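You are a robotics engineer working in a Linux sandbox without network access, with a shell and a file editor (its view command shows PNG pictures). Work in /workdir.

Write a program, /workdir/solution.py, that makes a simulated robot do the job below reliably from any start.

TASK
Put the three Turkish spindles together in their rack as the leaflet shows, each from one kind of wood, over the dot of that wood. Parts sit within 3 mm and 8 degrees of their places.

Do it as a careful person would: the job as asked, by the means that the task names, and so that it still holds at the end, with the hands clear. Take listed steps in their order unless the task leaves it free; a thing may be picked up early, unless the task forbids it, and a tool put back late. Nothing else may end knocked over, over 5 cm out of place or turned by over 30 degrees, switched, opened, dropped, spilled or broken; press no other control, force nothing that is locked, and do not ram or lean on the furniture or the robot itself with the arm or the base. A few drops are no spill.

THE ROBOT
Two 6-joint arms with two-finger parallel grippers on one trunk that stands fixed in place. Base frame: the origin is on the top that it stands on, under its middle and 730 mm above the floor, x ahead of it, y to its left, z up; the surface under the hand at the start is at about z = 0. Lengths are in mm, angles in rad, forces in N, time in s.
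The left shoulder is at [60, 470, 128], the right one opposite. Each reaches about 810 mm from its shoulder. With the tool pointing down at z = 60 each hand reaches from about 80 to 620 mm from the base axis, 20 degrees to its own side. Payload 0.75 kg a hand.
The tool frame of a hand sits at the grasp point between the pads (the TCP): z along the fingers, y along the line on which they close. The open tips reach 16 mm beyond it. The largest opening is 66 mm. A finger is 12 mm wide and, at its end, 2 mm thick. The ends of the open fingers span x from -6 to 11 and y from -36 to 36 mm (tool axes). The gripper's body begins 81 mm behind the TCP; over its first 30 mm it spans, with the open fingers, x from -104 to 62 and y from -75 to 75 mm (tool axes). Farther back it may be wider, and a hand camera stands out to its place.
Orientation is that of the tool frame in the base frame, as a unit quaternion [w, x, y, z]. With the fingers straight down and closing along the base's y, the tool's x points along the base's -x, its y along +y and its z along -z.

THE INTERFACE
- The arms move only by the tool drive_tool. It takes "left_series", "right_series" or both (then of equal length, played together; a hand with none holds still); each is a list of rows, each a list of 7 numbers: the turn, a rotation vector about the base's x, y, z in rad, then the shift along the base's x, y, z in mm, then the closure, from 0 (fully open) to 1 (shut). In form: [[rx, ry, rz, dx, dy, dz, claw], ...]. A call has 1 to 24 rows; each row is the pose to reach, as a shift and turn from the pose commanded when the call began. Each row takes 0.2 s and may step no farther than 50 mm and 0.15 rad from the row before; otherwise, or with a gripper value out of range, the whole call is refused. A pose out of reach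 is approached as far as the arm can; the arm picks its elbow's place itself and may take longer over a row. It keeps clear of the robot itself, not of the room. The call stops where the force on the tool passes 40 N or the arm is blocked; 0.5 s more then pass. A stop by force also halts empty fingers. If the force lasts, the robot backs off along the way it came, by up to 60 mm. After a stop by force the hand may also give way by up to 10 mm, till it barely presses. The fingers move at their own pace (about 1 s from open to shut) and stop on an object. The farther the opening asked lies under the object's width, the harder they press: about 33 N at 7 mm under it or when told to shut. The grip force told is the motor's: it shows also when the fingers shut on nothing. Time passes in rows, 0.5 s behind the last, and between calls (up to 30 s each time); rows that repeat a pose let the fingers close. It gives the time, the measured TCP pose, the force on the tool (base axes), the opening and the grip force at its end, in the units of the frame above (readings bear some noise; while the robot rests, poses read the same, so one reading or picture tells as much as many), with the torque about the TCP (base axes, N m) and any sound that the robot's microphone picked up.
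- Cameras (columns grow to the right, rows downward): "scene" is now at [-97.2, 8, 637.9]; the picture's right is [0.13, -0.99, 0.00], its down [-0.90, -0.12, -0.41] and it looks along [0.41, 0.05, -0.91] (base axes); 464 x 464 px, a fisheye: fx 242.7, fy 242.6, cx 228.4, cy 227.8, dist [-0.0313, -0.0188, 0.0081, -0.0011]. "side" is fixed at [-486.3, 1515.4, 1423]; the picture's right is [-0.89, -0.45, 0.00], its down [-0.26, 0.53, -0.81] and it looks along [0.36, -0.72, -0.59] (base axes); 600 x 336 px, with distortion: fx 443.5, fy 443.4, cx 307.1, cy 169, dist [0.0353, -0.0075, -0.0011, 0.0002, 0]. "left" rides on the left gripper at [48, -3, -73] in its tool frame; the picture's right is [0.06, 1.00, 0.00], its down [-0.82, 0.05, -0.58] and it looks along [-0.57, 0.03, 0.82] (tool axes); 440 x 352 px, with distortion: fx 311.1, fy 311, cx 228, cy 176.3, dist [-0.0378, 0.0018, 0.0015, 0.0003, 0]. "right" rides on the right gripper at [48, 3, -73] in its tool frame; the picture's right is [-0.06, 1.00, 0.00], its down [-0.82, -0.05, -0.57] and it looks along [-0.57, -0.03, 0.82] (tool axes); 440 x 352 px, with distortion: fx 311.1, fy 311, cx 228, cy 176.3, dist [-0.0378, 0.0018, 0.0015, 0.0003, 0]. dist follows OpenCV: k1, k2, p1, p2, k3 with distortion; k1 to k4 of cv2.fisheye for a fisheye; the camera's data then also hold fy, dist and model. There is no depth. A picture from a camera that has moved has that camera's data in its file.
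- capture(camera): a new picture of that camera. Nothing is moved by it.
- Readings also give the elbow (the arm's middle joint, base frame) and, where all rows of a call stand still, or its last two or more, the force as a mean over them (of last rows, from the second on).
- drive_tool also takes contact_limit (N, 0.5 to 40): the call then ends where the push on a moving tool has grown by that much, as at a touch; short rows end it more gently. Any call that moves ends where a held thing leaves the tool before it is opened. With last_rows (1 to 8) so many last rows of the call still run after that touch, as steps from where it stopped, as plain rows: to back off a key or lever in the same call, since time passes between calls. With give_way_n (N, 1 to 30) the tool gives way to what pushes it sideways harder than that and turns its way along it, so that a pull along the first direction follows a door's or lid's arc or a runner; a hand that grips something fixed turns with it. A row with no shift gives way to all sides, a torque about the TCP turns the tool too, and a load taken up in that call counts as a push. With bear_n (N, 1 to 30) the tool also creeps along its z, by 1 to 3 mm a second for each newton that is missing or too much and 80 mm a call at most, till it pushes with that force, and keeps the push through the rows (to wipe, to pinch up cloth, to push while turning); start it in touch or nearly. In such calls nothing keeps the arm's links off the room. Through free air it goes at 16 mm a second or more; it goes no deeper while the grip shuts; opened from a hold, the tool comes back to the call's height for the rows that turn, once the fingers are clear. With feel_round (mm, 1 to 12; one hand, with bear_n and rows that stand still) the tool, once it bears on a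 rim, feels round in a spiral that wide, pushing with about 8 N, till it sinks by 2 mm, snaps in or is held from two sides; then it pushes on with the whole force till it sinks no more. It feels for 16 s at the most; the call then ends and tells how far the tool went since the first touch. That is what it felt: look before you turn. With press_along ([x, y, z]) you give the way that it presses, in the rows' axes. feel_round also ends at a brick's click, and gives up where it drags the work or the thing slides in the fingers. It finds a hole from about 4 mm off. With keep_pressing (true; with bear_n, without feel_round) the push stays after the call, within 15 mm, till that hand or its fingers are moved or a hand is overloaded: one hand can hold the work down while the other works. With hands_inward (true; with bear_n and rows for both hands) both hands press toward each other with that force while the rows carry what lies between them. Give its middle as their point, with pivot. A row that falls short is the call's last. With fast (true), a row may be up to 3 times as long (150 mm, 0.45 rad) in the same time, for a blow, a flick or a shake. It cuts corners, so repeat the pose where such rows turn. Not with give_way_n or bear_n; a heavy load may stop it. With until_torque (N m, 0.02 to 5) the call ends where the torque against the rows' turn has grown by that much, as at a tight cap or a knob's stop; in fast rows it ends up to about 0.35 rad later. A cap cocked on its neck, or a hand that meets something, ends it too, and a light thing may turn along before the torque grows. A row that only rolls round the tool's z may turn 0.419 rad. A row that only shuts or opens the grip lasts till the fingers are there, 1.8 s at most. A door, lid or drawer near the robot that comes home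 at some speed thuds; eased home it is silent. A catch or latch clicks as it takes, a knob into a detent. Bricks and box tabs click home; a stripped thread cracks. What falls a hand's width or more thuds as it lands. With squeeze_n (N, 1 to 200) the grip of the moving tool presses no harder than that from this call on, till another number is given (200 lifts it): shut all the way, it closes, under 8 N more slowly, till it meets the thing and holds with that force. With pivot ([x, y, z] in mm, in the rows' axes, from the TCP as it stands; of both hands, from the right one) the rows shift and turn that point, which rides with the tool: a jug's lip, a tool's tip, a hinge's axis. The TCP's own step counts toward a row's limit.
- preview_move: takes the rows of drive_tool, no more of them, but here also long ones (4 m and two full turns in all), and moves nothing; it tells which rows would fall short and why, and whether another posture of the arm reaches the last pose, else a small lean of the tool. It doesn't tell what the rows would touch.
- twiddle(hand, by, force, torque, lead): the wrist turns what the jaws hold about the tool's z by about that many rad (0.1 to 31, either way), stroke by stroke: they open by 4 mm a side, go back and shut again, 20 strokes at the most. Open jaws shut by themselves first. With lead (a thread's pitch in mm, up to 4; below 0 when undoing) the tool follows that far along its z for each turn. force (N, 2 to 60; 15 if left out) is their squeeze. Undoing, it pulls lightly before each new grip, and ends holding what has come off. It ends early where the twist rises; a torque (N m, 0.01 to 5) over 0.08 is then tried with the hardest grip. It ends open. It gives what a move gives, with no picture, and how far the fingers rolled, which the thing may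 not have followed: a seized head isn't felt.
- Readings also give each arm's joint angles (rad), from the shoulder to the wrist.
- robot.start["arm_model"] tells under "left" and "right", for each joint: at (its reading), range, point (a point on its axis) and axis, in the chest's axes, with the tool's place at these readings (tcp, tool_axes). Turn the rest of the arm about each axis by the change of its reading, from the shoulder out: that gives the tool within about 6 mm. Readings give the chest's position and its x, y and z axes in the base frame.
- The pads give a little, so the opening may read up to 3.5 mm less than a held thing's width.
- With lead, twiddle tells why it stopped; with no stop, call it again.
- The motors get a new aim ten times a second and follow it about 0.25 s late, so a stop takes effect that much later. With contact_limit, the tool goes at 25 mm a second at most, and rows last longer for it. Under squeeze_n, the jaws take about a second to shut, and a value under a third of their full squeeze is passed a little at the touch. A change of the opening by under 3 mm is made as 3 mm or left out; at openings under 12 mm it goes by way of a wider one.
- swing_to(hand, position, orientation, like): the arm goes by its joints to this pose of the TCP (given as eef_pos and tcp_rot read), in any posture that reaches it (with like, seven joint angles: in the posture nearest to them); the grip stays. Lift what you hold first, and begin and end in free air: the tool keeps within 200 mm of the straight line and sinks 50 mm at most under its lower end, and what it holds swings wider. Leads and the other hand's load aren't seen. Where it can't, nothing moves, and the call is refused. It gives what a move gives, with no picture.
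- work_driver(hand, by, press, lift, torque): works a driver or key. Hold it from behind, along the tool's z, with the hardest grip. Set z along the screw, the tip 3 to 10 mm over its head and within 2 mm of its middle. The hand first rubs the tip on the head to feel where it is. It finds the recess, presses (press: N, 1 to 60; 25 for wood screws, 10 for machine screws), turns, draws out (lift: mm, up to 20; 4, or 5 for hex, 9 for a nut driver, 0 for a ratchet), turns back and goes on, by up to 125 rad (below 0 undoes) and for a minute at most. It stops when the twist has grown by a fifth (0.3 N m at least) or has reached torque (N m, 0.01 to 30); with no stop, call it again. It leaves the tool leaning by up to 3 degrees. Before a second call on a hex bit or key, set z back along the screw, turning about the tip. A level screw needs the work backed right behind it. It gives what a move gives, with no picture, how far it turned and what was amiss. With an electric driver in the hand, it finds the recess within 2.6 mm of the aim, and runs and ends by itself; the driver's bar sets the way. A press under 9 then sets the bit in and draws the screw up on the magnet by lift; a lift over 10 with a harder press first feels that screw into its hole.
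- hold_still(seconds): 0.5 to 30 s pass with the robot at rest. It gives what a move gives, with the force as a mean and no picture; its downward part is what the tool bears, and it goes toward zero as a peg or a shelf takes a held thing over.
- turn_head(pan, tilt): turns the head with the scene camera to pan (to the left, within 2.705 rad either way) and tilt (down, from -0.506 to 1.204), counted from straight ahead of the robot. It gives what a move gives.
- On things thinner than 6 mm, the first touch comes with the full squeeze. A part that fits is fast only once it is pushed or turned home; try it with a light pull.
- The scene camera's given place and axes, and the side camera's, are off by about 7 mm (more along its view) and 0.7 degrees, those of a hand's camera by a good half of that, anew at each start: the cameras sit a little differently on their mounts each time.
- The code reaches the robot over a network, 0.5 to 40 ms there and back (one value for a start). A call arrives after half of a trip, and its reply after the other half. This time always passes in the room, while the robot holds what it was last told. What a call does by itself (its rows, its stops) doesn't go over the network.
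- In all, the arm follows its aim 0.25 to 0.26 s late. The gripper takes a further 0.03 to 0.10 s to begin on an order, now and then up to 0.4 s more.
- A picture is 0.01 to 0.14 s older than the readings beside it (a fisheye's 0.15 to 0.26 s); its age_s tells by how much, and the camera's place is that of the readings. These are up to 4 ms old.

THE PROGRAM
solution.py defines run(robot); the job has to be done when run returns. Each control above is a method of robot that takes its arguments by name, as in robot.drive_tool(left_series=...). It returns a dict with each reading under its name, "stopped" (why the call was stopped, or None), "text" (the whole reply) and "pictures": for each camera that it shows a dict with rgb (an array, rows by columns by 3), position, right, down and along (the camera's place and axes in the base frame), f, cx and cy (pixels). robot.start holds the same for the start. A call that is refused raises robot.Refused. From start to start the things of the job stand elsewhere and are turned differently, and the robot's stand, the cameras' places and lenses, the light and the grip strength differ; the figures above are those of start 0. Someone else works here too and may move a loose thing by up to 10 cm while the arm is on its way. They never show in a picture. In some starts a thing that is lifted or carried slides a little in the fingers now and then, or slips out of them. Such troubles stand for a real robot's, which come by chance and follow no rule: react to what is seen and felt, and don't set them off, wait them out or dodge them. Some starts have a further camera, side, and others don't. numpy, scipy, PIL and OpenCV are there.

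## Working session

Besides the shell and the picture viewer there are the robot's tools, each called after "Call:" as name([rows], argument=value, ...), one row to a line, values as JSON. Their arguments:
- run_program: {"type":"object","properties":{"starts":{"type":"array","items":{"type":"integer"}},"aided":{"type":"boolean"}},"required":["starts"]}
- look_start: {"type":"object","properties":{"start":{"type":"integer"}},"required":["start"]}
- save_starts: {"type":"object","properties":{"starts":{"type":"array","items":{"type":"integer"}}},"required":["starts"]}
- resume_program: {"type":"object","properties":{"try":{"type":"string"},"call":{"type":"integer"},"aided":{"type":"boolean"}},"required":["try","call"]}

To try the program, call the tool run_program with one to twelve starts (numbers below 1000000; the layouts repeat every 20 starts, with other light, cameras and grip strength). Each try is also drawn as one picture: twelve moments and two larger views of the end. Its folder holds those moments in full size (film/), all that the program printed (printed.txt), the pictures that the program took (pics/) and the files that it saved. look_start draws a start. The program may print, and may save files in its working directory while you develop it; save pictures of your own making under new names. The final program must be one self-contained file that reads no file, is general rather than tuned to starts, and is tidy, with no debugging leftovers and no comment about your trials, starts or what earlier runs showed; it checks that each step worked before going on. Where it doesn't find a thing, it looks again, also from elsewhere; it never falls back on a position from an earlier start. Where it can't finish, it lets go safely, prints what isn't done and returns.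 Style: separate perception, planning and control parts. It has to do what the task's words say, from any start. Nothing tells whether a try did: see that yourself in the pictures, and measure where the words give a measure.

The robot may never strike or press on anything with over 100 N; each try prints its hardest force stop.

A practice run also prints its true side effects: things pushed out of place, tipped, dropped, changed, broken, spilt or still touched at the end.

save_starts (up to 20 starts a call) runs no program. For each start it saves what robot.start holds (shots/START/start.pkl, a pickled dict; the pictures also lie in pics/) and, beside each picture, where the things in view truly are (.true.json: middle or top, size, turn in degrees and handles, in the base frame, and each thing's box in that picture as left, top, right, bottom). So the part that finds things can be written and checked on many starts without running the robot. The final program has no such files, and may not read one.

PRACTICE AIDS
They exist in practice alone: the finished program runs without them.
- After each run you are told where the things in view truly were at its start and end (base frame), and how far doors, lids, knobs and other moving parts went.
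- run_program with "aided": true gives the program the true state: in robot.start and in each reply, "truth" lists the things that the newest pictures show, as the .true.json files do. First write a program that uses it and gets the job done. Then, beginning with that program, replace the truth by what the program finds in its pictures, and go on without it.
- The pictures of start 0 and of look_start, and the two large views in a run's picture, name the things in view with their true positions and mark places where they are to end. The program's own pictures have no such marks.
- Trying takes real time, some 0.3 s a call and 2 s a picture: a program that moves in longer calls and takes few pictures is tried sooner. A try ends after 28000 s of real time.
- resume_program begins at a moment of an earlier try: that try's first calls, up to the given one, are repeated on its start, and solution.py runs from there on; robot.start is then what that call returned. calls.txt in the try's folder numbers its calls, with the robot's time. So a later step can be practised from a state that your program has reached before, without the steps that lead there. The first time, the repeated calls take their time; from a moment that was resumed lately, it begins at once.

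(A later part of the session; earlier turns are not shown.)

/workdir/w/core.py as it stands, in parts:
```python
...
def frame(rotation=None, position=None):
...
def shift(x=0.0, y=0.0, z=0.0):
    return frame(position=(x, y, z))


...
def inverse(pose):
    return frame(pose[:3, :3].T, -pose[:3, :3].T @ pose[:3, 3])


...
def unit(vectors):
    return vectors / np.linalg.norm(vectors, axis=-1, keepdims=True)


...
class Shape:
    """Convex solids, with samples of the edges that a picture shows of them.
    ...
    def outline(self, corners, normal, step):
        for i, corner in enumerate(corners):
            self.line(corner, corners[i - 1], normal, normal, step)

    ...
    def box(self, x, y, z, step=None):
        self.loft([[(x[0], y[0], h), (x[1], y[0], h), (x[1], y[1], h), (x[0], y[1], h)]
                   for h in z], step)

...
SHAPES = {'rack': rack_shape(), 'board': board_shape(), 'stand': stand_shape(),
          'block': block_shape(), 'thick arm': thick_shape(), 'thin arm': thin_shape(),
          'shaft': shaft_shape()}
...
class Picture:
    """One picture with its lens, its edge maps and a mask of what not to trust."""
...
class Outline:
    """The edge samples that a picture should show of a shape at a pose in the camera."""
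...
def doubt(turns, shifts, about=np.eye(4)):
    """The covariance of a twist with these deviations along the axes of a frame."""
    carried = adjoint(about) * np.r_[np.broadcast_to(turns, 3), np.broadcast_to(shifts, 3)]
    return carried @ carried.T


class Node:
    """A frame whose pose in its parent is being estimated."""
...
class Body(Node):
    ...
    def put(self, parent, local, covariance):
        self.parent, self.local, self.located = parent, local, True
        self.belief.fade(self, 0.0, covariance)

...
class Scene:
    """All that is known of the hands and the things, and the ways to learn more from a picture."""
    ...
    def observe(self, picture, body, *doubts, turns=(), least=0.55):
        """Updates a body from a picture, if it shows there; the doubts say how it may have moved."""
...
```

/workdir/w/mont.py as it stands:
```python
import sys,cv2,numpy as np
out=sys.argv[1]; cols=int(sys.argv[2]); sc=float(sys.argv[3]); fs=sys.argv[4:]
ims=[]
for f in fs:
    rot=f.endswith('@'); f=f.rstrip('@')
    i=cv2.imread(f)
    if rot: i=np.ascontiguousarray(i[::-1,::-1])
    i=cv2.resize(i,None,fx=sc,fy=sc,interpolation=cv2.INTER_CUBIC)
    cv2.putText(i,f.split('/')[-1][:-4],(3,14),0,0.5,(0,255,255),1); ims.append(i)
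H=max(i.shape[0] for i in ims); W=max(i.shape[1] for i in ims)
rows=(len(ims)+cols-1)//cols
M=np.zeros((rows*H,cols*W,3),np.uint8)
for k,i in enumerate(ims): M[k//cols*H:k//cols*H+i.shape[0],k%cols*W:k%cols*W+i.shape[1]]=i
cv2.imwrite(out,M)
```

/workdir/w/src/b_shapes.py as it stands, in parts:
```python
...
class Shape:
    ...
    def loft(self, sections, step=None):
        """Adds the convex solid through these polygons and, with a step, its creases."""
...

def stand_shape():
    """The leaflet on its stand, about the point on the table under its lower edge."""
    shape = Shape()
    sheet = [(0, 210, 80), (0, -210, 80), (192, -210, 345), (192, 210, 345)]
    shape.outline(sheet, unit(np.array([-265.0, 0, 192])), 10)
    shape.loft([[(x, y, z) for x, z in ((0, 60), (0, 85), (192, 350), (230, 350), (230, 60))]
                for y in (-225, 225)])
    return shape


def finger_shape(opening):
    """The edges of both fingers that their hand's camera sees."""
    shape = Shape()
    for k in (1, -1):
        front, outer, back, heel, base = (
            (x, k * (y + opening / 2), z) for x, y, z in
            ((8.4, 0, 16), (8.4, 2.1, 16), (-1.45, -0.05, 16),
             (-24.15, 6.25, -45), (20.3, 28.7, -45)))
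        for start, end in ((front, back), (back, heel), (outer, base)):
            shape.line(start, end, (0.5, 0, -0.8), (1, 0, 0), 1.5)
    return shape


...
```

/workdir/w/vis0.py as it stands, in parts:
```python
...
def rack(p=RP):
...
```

View /workdir/w/a.png

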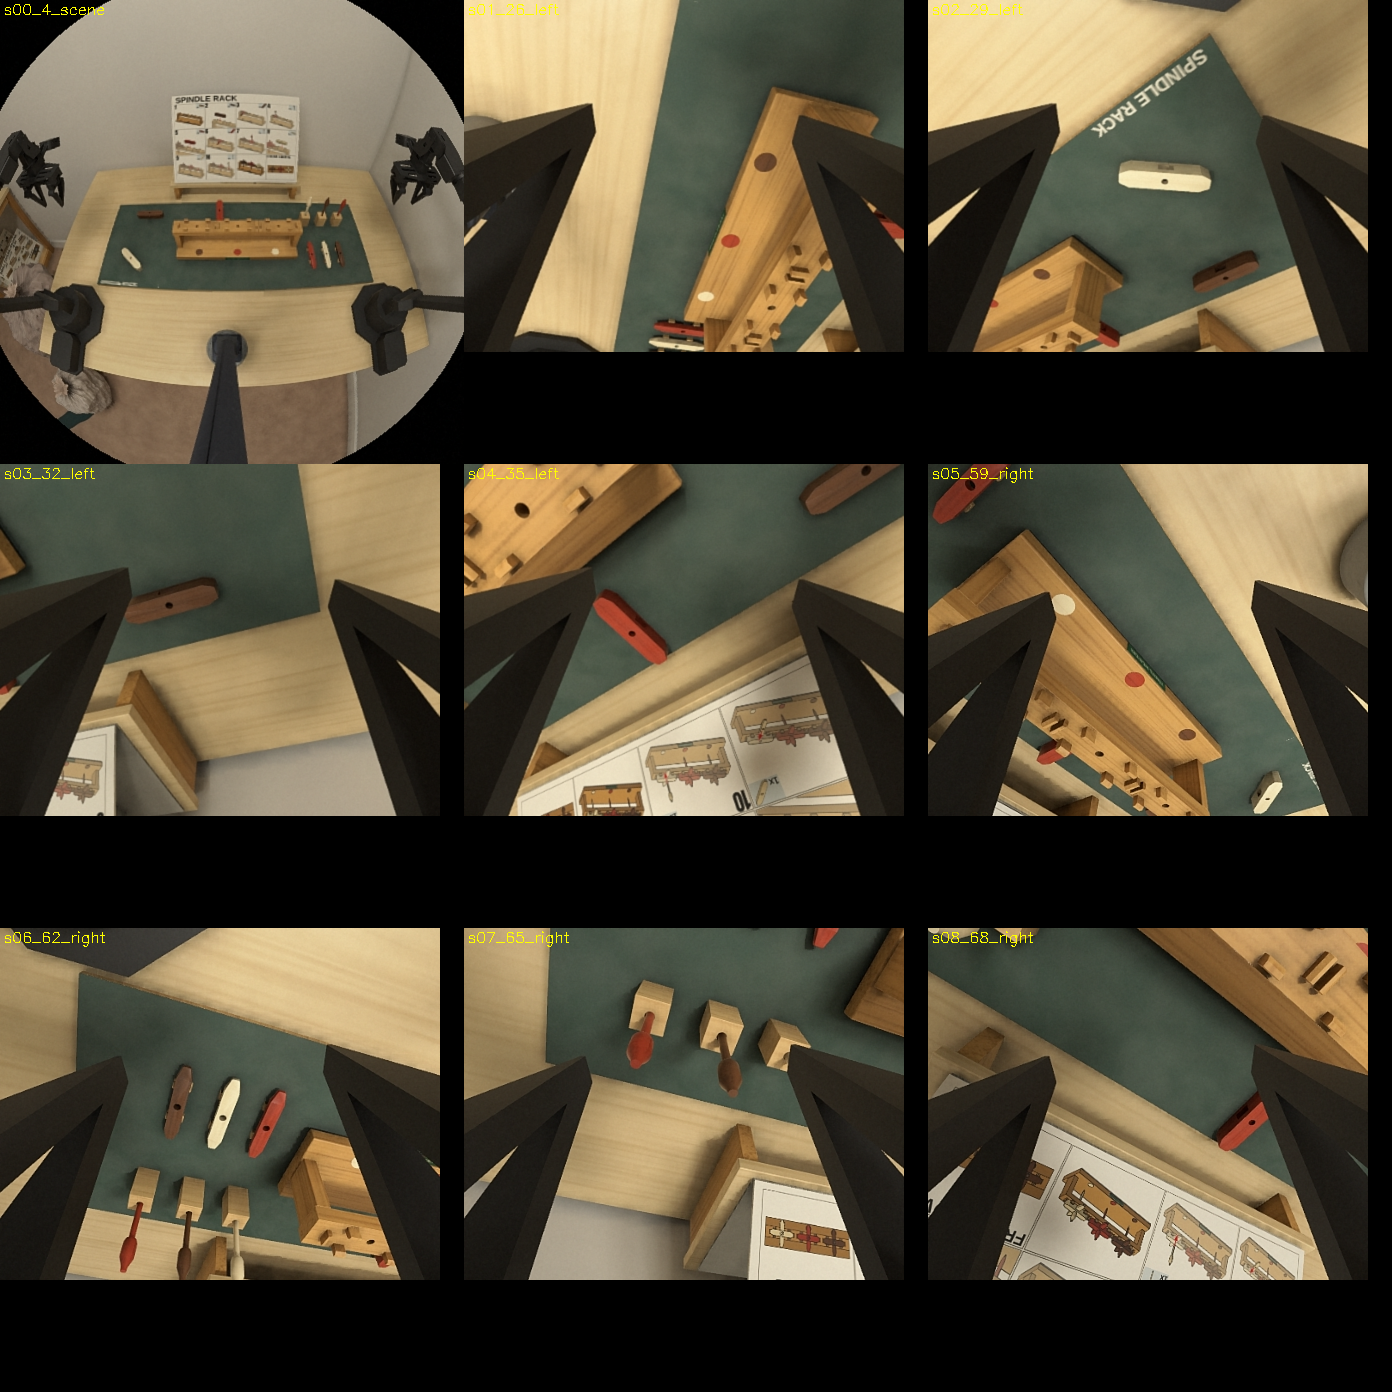

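```bash
cd /workdir; cat > w/an11.py <<'E'
import pickle,sys
sys.path.insert(0,'w'); from core import *
np.set_printoptions(precision=1,suppress=True,linewidth=200)
L=pickle.load(open('runs/008_start5/log.pkl','rb'))
class Cam:
    def __init__(s,T): s.T=T
    def pose(s): return s.T
def get(i):
    n,kw,r=L[i]; cam=kw['camera']; d=r['pictures'][cam]
    T=frame(np.c_[d['right'],d['down'],d['along']],d['position']) if cam=='scene' else pickle.loads(L[i+1][2])[1]
    return Picture(d,Cam(T))
def draw(i,shapes,s=2):
    p=get(i); im=cv2.resize(p.rgb[...,::-1],None,fx=s,fy=s,interpolation=cv2.INTER_CUBIC)
    for sh,T in shapes:
        o=Outline(p,sh,inverse(p.camera.pose())@T,[])
        for u in o.pixels: cv2.circle(im,tuple(np.int32(((u+.5)*s-.5)*16)),14,(0,255,0),-1,cv2.LINE_AA,4)
    return im
if __name__=='__main__':
    S=Shape()
    sheet=[(0,210,80),(0,-210,80),(192,-210,345),(192,210,345)]
    S.outline(sheet,unit(np.array([-265.0,0,192])),5)
    for k in (1,-1): S.box((-15,100),(k*190,k*206),(0,60),4)
    sh=[(S,shift(524.5,-30,0))]+[(SHAPES['block'],shift(x,y,9)) for x,y in ((406,-254),(406,-314),(404,-374))]
    cv2.imwrite('/tmp/d0.png',draw(4,sh,3)[150:854,300:1180])
    for k,i in enumerate((32,65,68)): cv2.imwrite(f'/tmp/d{k+1}.png',draw(i,sh))
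E
python w/an11.py; python w/mont.py w/a.png 2 0.9 /tmp/d[0-3].png
```

```text
(no output)
```

View /workdir/w/a.png

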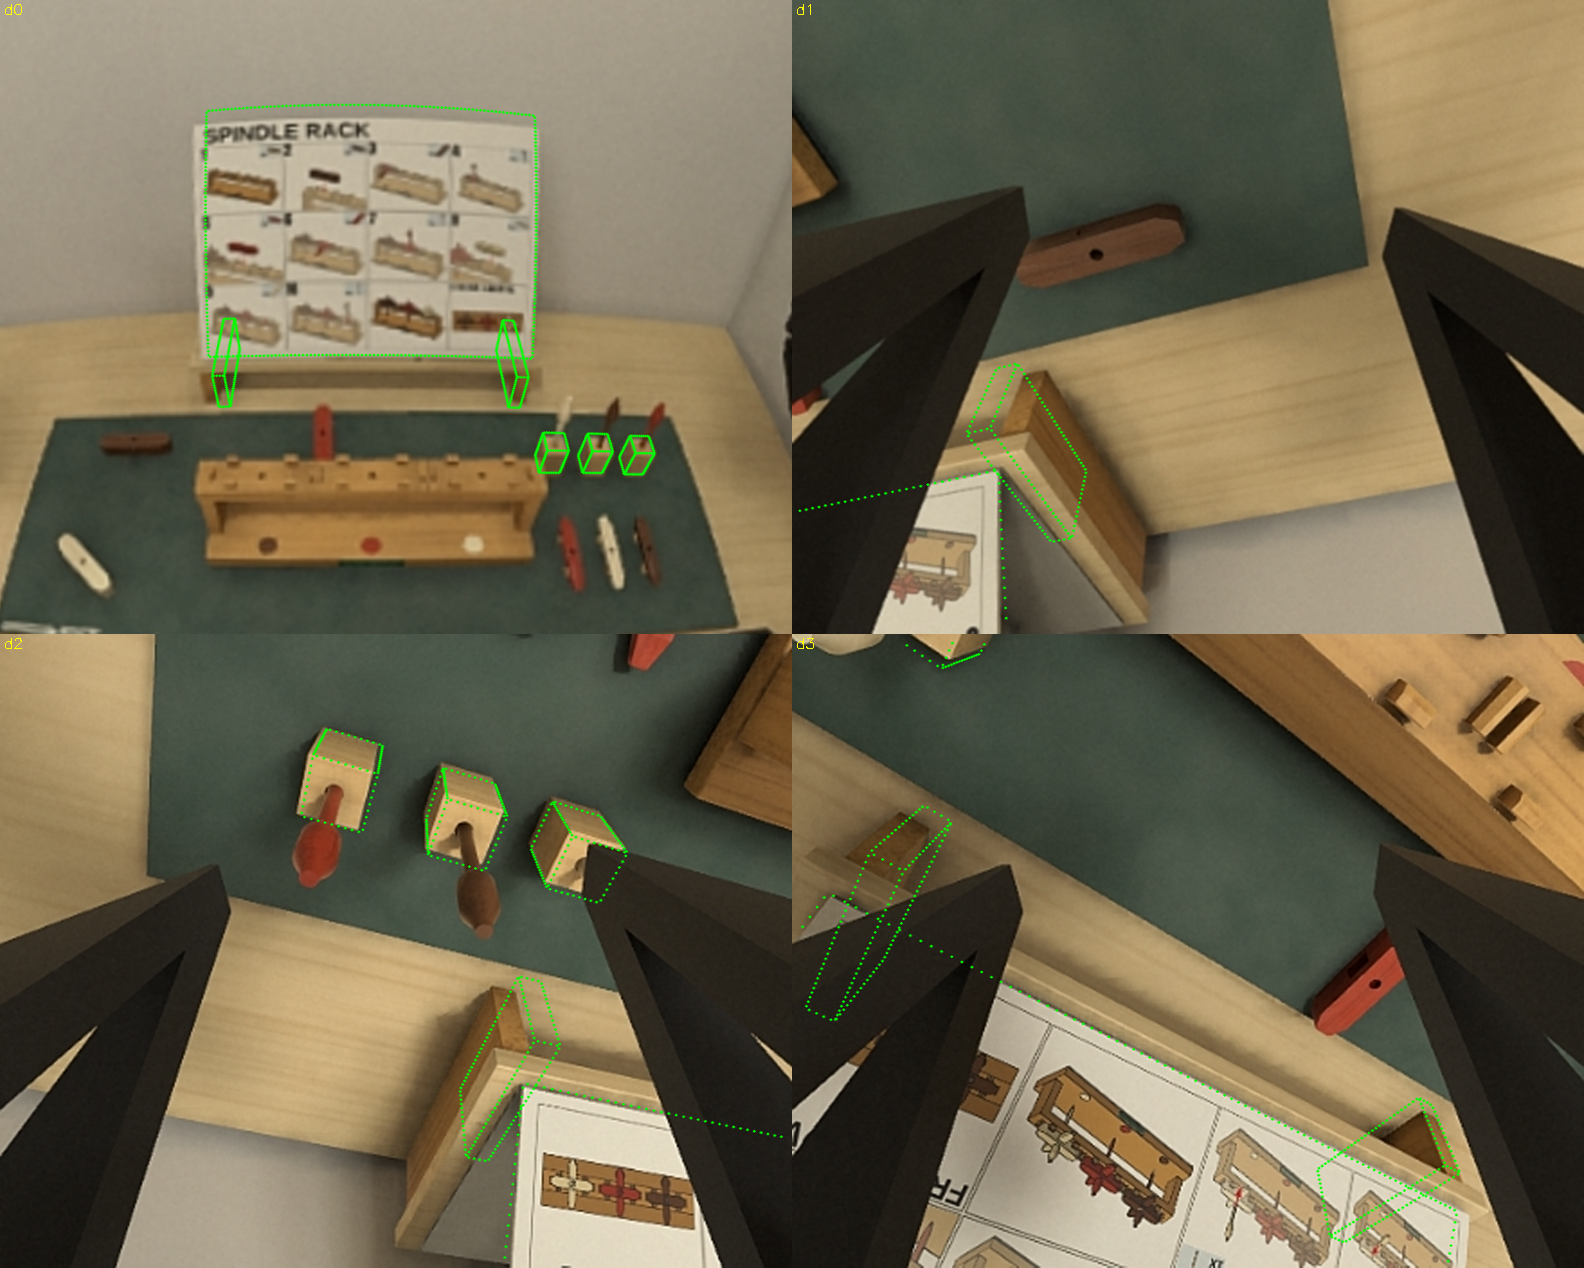

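```bash
cd /workdir; cat > w/an12.py <<'E'
from an11 import *
S=Shape()
sheet=[(0,210,82),(0,-210,82),(134,-210,345),(134,210,345)]
S.outline(sheet,unit(np.array([-263.0,0,134])),5)
for k in (1,-1): S.box((-10,200),(k*204,k*222),(0,66),4)
S.box((-14,205),(-225,225),(66,80),4)
sh=[(S,shift(524.5,-30,0))]
p=get(4); sc=Scene(); head=Node(sc.belief,None,p.camera.T,doubt(0.012,(6,6,10))); p.camera=head
sc.rack.put(sc.world,shift(315,-30,9),doubt(1e-4,.01)); sc.board.put(sc.world,shift(335,-30,0),doubt(1e-4,.01))
print(sc.observe(p,sc.rack,least=.4).support,sc.observe(p,sc.board,least=.4).support)
import an11
g=an11.get; an11.get=lambda i: p if i==4 else g(i)
cv2.imwrite('/tmp/d0.png',draw(4,sh,3)[150:854,300:1180])
for k,i in enumerate((32,65,68)): cv2.imwrite(f'/tmp/d{k+1}.png',draw(i,sh))
E
cd w; cd ..; PYTHONPATH=w python w/an12.py; python w/mont.py w/a.png 2 0.8 /tmp/d[0-3].png
```

```text
Traceback (most recent call last):
  File "/workdir/w/an12.py", line 1, in <module>
    from an11 import *
  File "/workdir/w/an11.py", line 2, in <module>
    sys.path.insert(0,'w'); from core import *
                            ^^^^^^^^^^^^^^^^^^
  File "/workdir/w/core.py", line 12, in <module>
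    import cv2
ModuleNotFoundError: No module named 'cv2'
```

View /workdir/w/a.png

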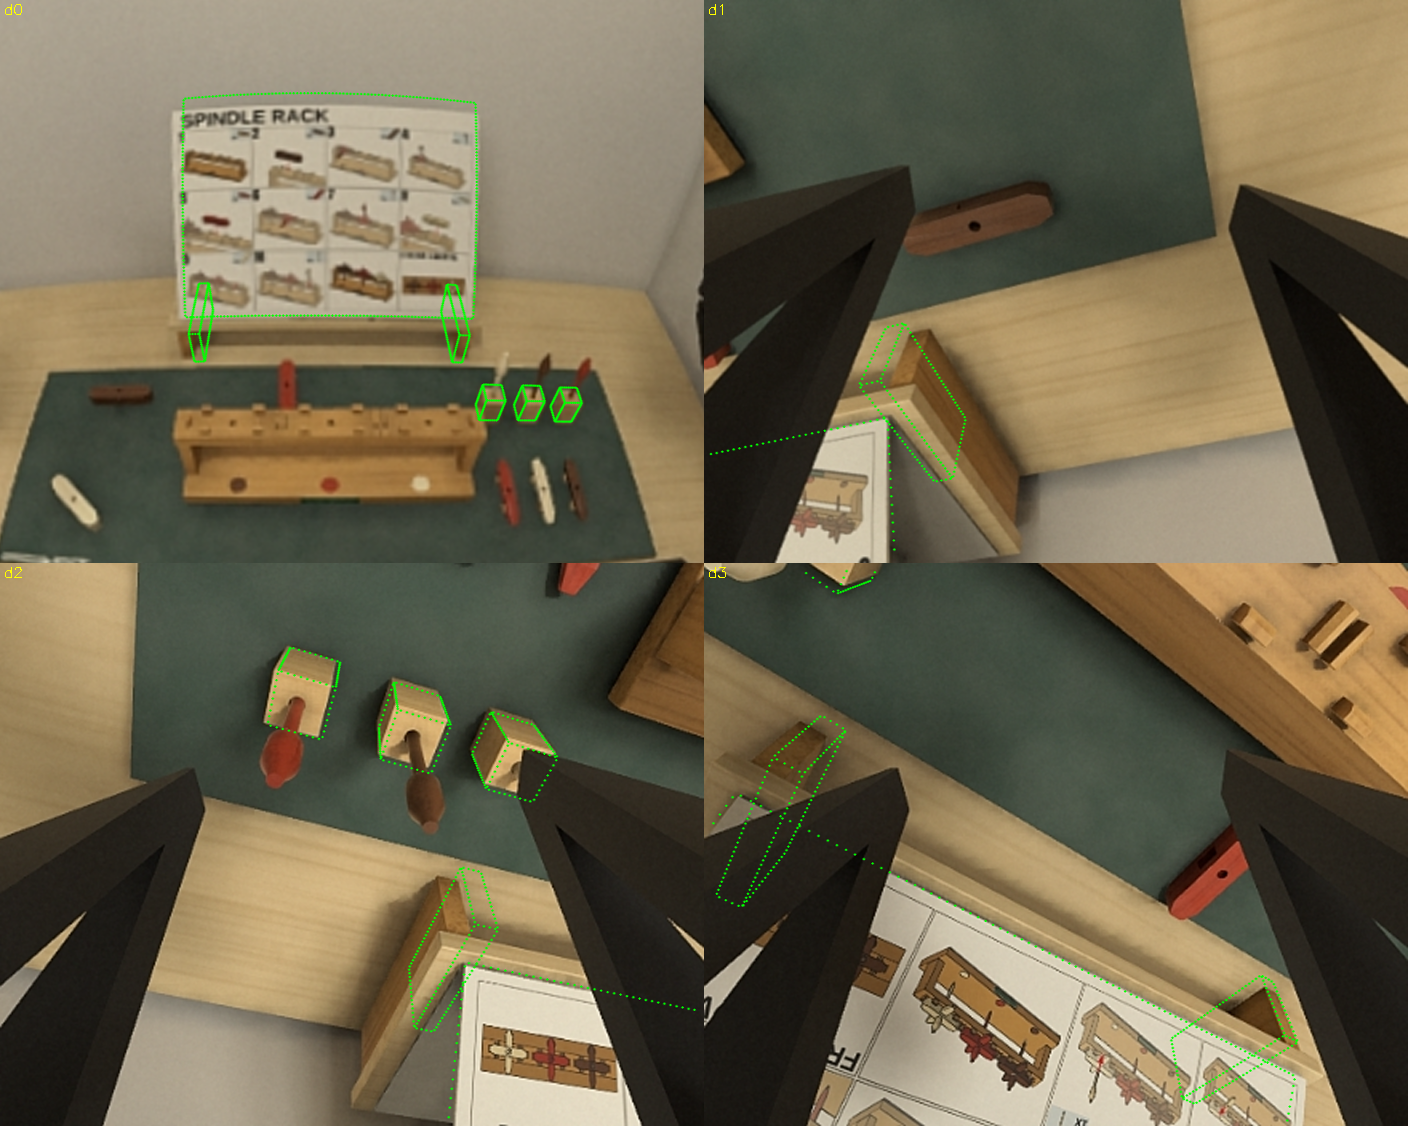

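```bash
cd /workdir; python w/an12.py && python w/mont.py w/a.png 2 0.7 /tmp/d[0-3].png
```

```text
0.643941769765753 0.8552836416900881
```

View /workdir/w/a.png

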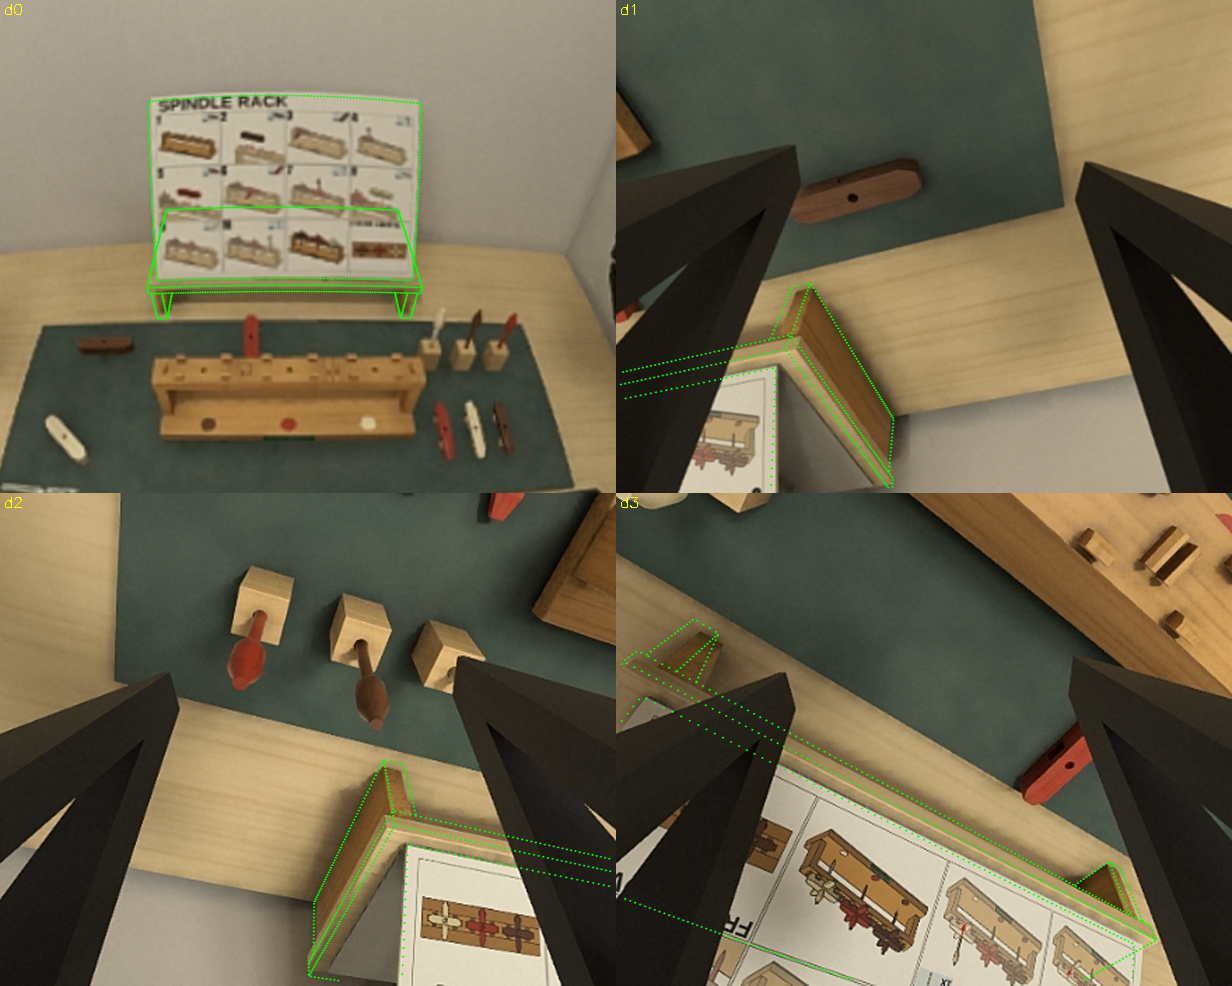

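```bash
cd /workdir; cp -r w/src w/src_bak1; python - <<'E'
import re
p='w/src/b_shapes.py'; s=open(p).read()
a=s.index('def stand_shape'); b=s.index('def finger_shape')
s=s[:a]+'''def stand_shape():
    """The leaflet on its stand, about the point on the table under its lower edge."""
    shape = Shape()
    sheet = [(0, 210, 82), (0, -210, 82), (130, -210, 346), (130, 210, 346)]
    shape.outline(sheet, unit(np.array([-264.0, 0, 130])), 10)
    shape.loft([[(x, y, z) for x, z in ((0, 81), (130, 345), (195, 81))] for y in (-210, 210)])
    shape.box((-12, 205), (-225, 225), (66, 80), 12)
    for k in (1, -1):
        shape.box((-7, 200), (k * 204, k * 222), (0, 66), 12)
    return shape


'''+s[b:]
open(p,'w').write(s)
E
python - <<'E'
import pickle,sys
sys.path.insert(0,'/workdir/w')
import cv2,numpy as np
L=pickle.load(open('/workdir/runs/008_start5/log.pkl','rb'))
im=L[62][2]['pictures']['right']['rgb'][120:250,70:250,::-1]
cv2.imwrite('/workdir/w/a.png',cv2.resize(im,None,fx=5,fy=5,interpolation=cv2.INTER_CUBIC))
E
```

```text
(no output)
```

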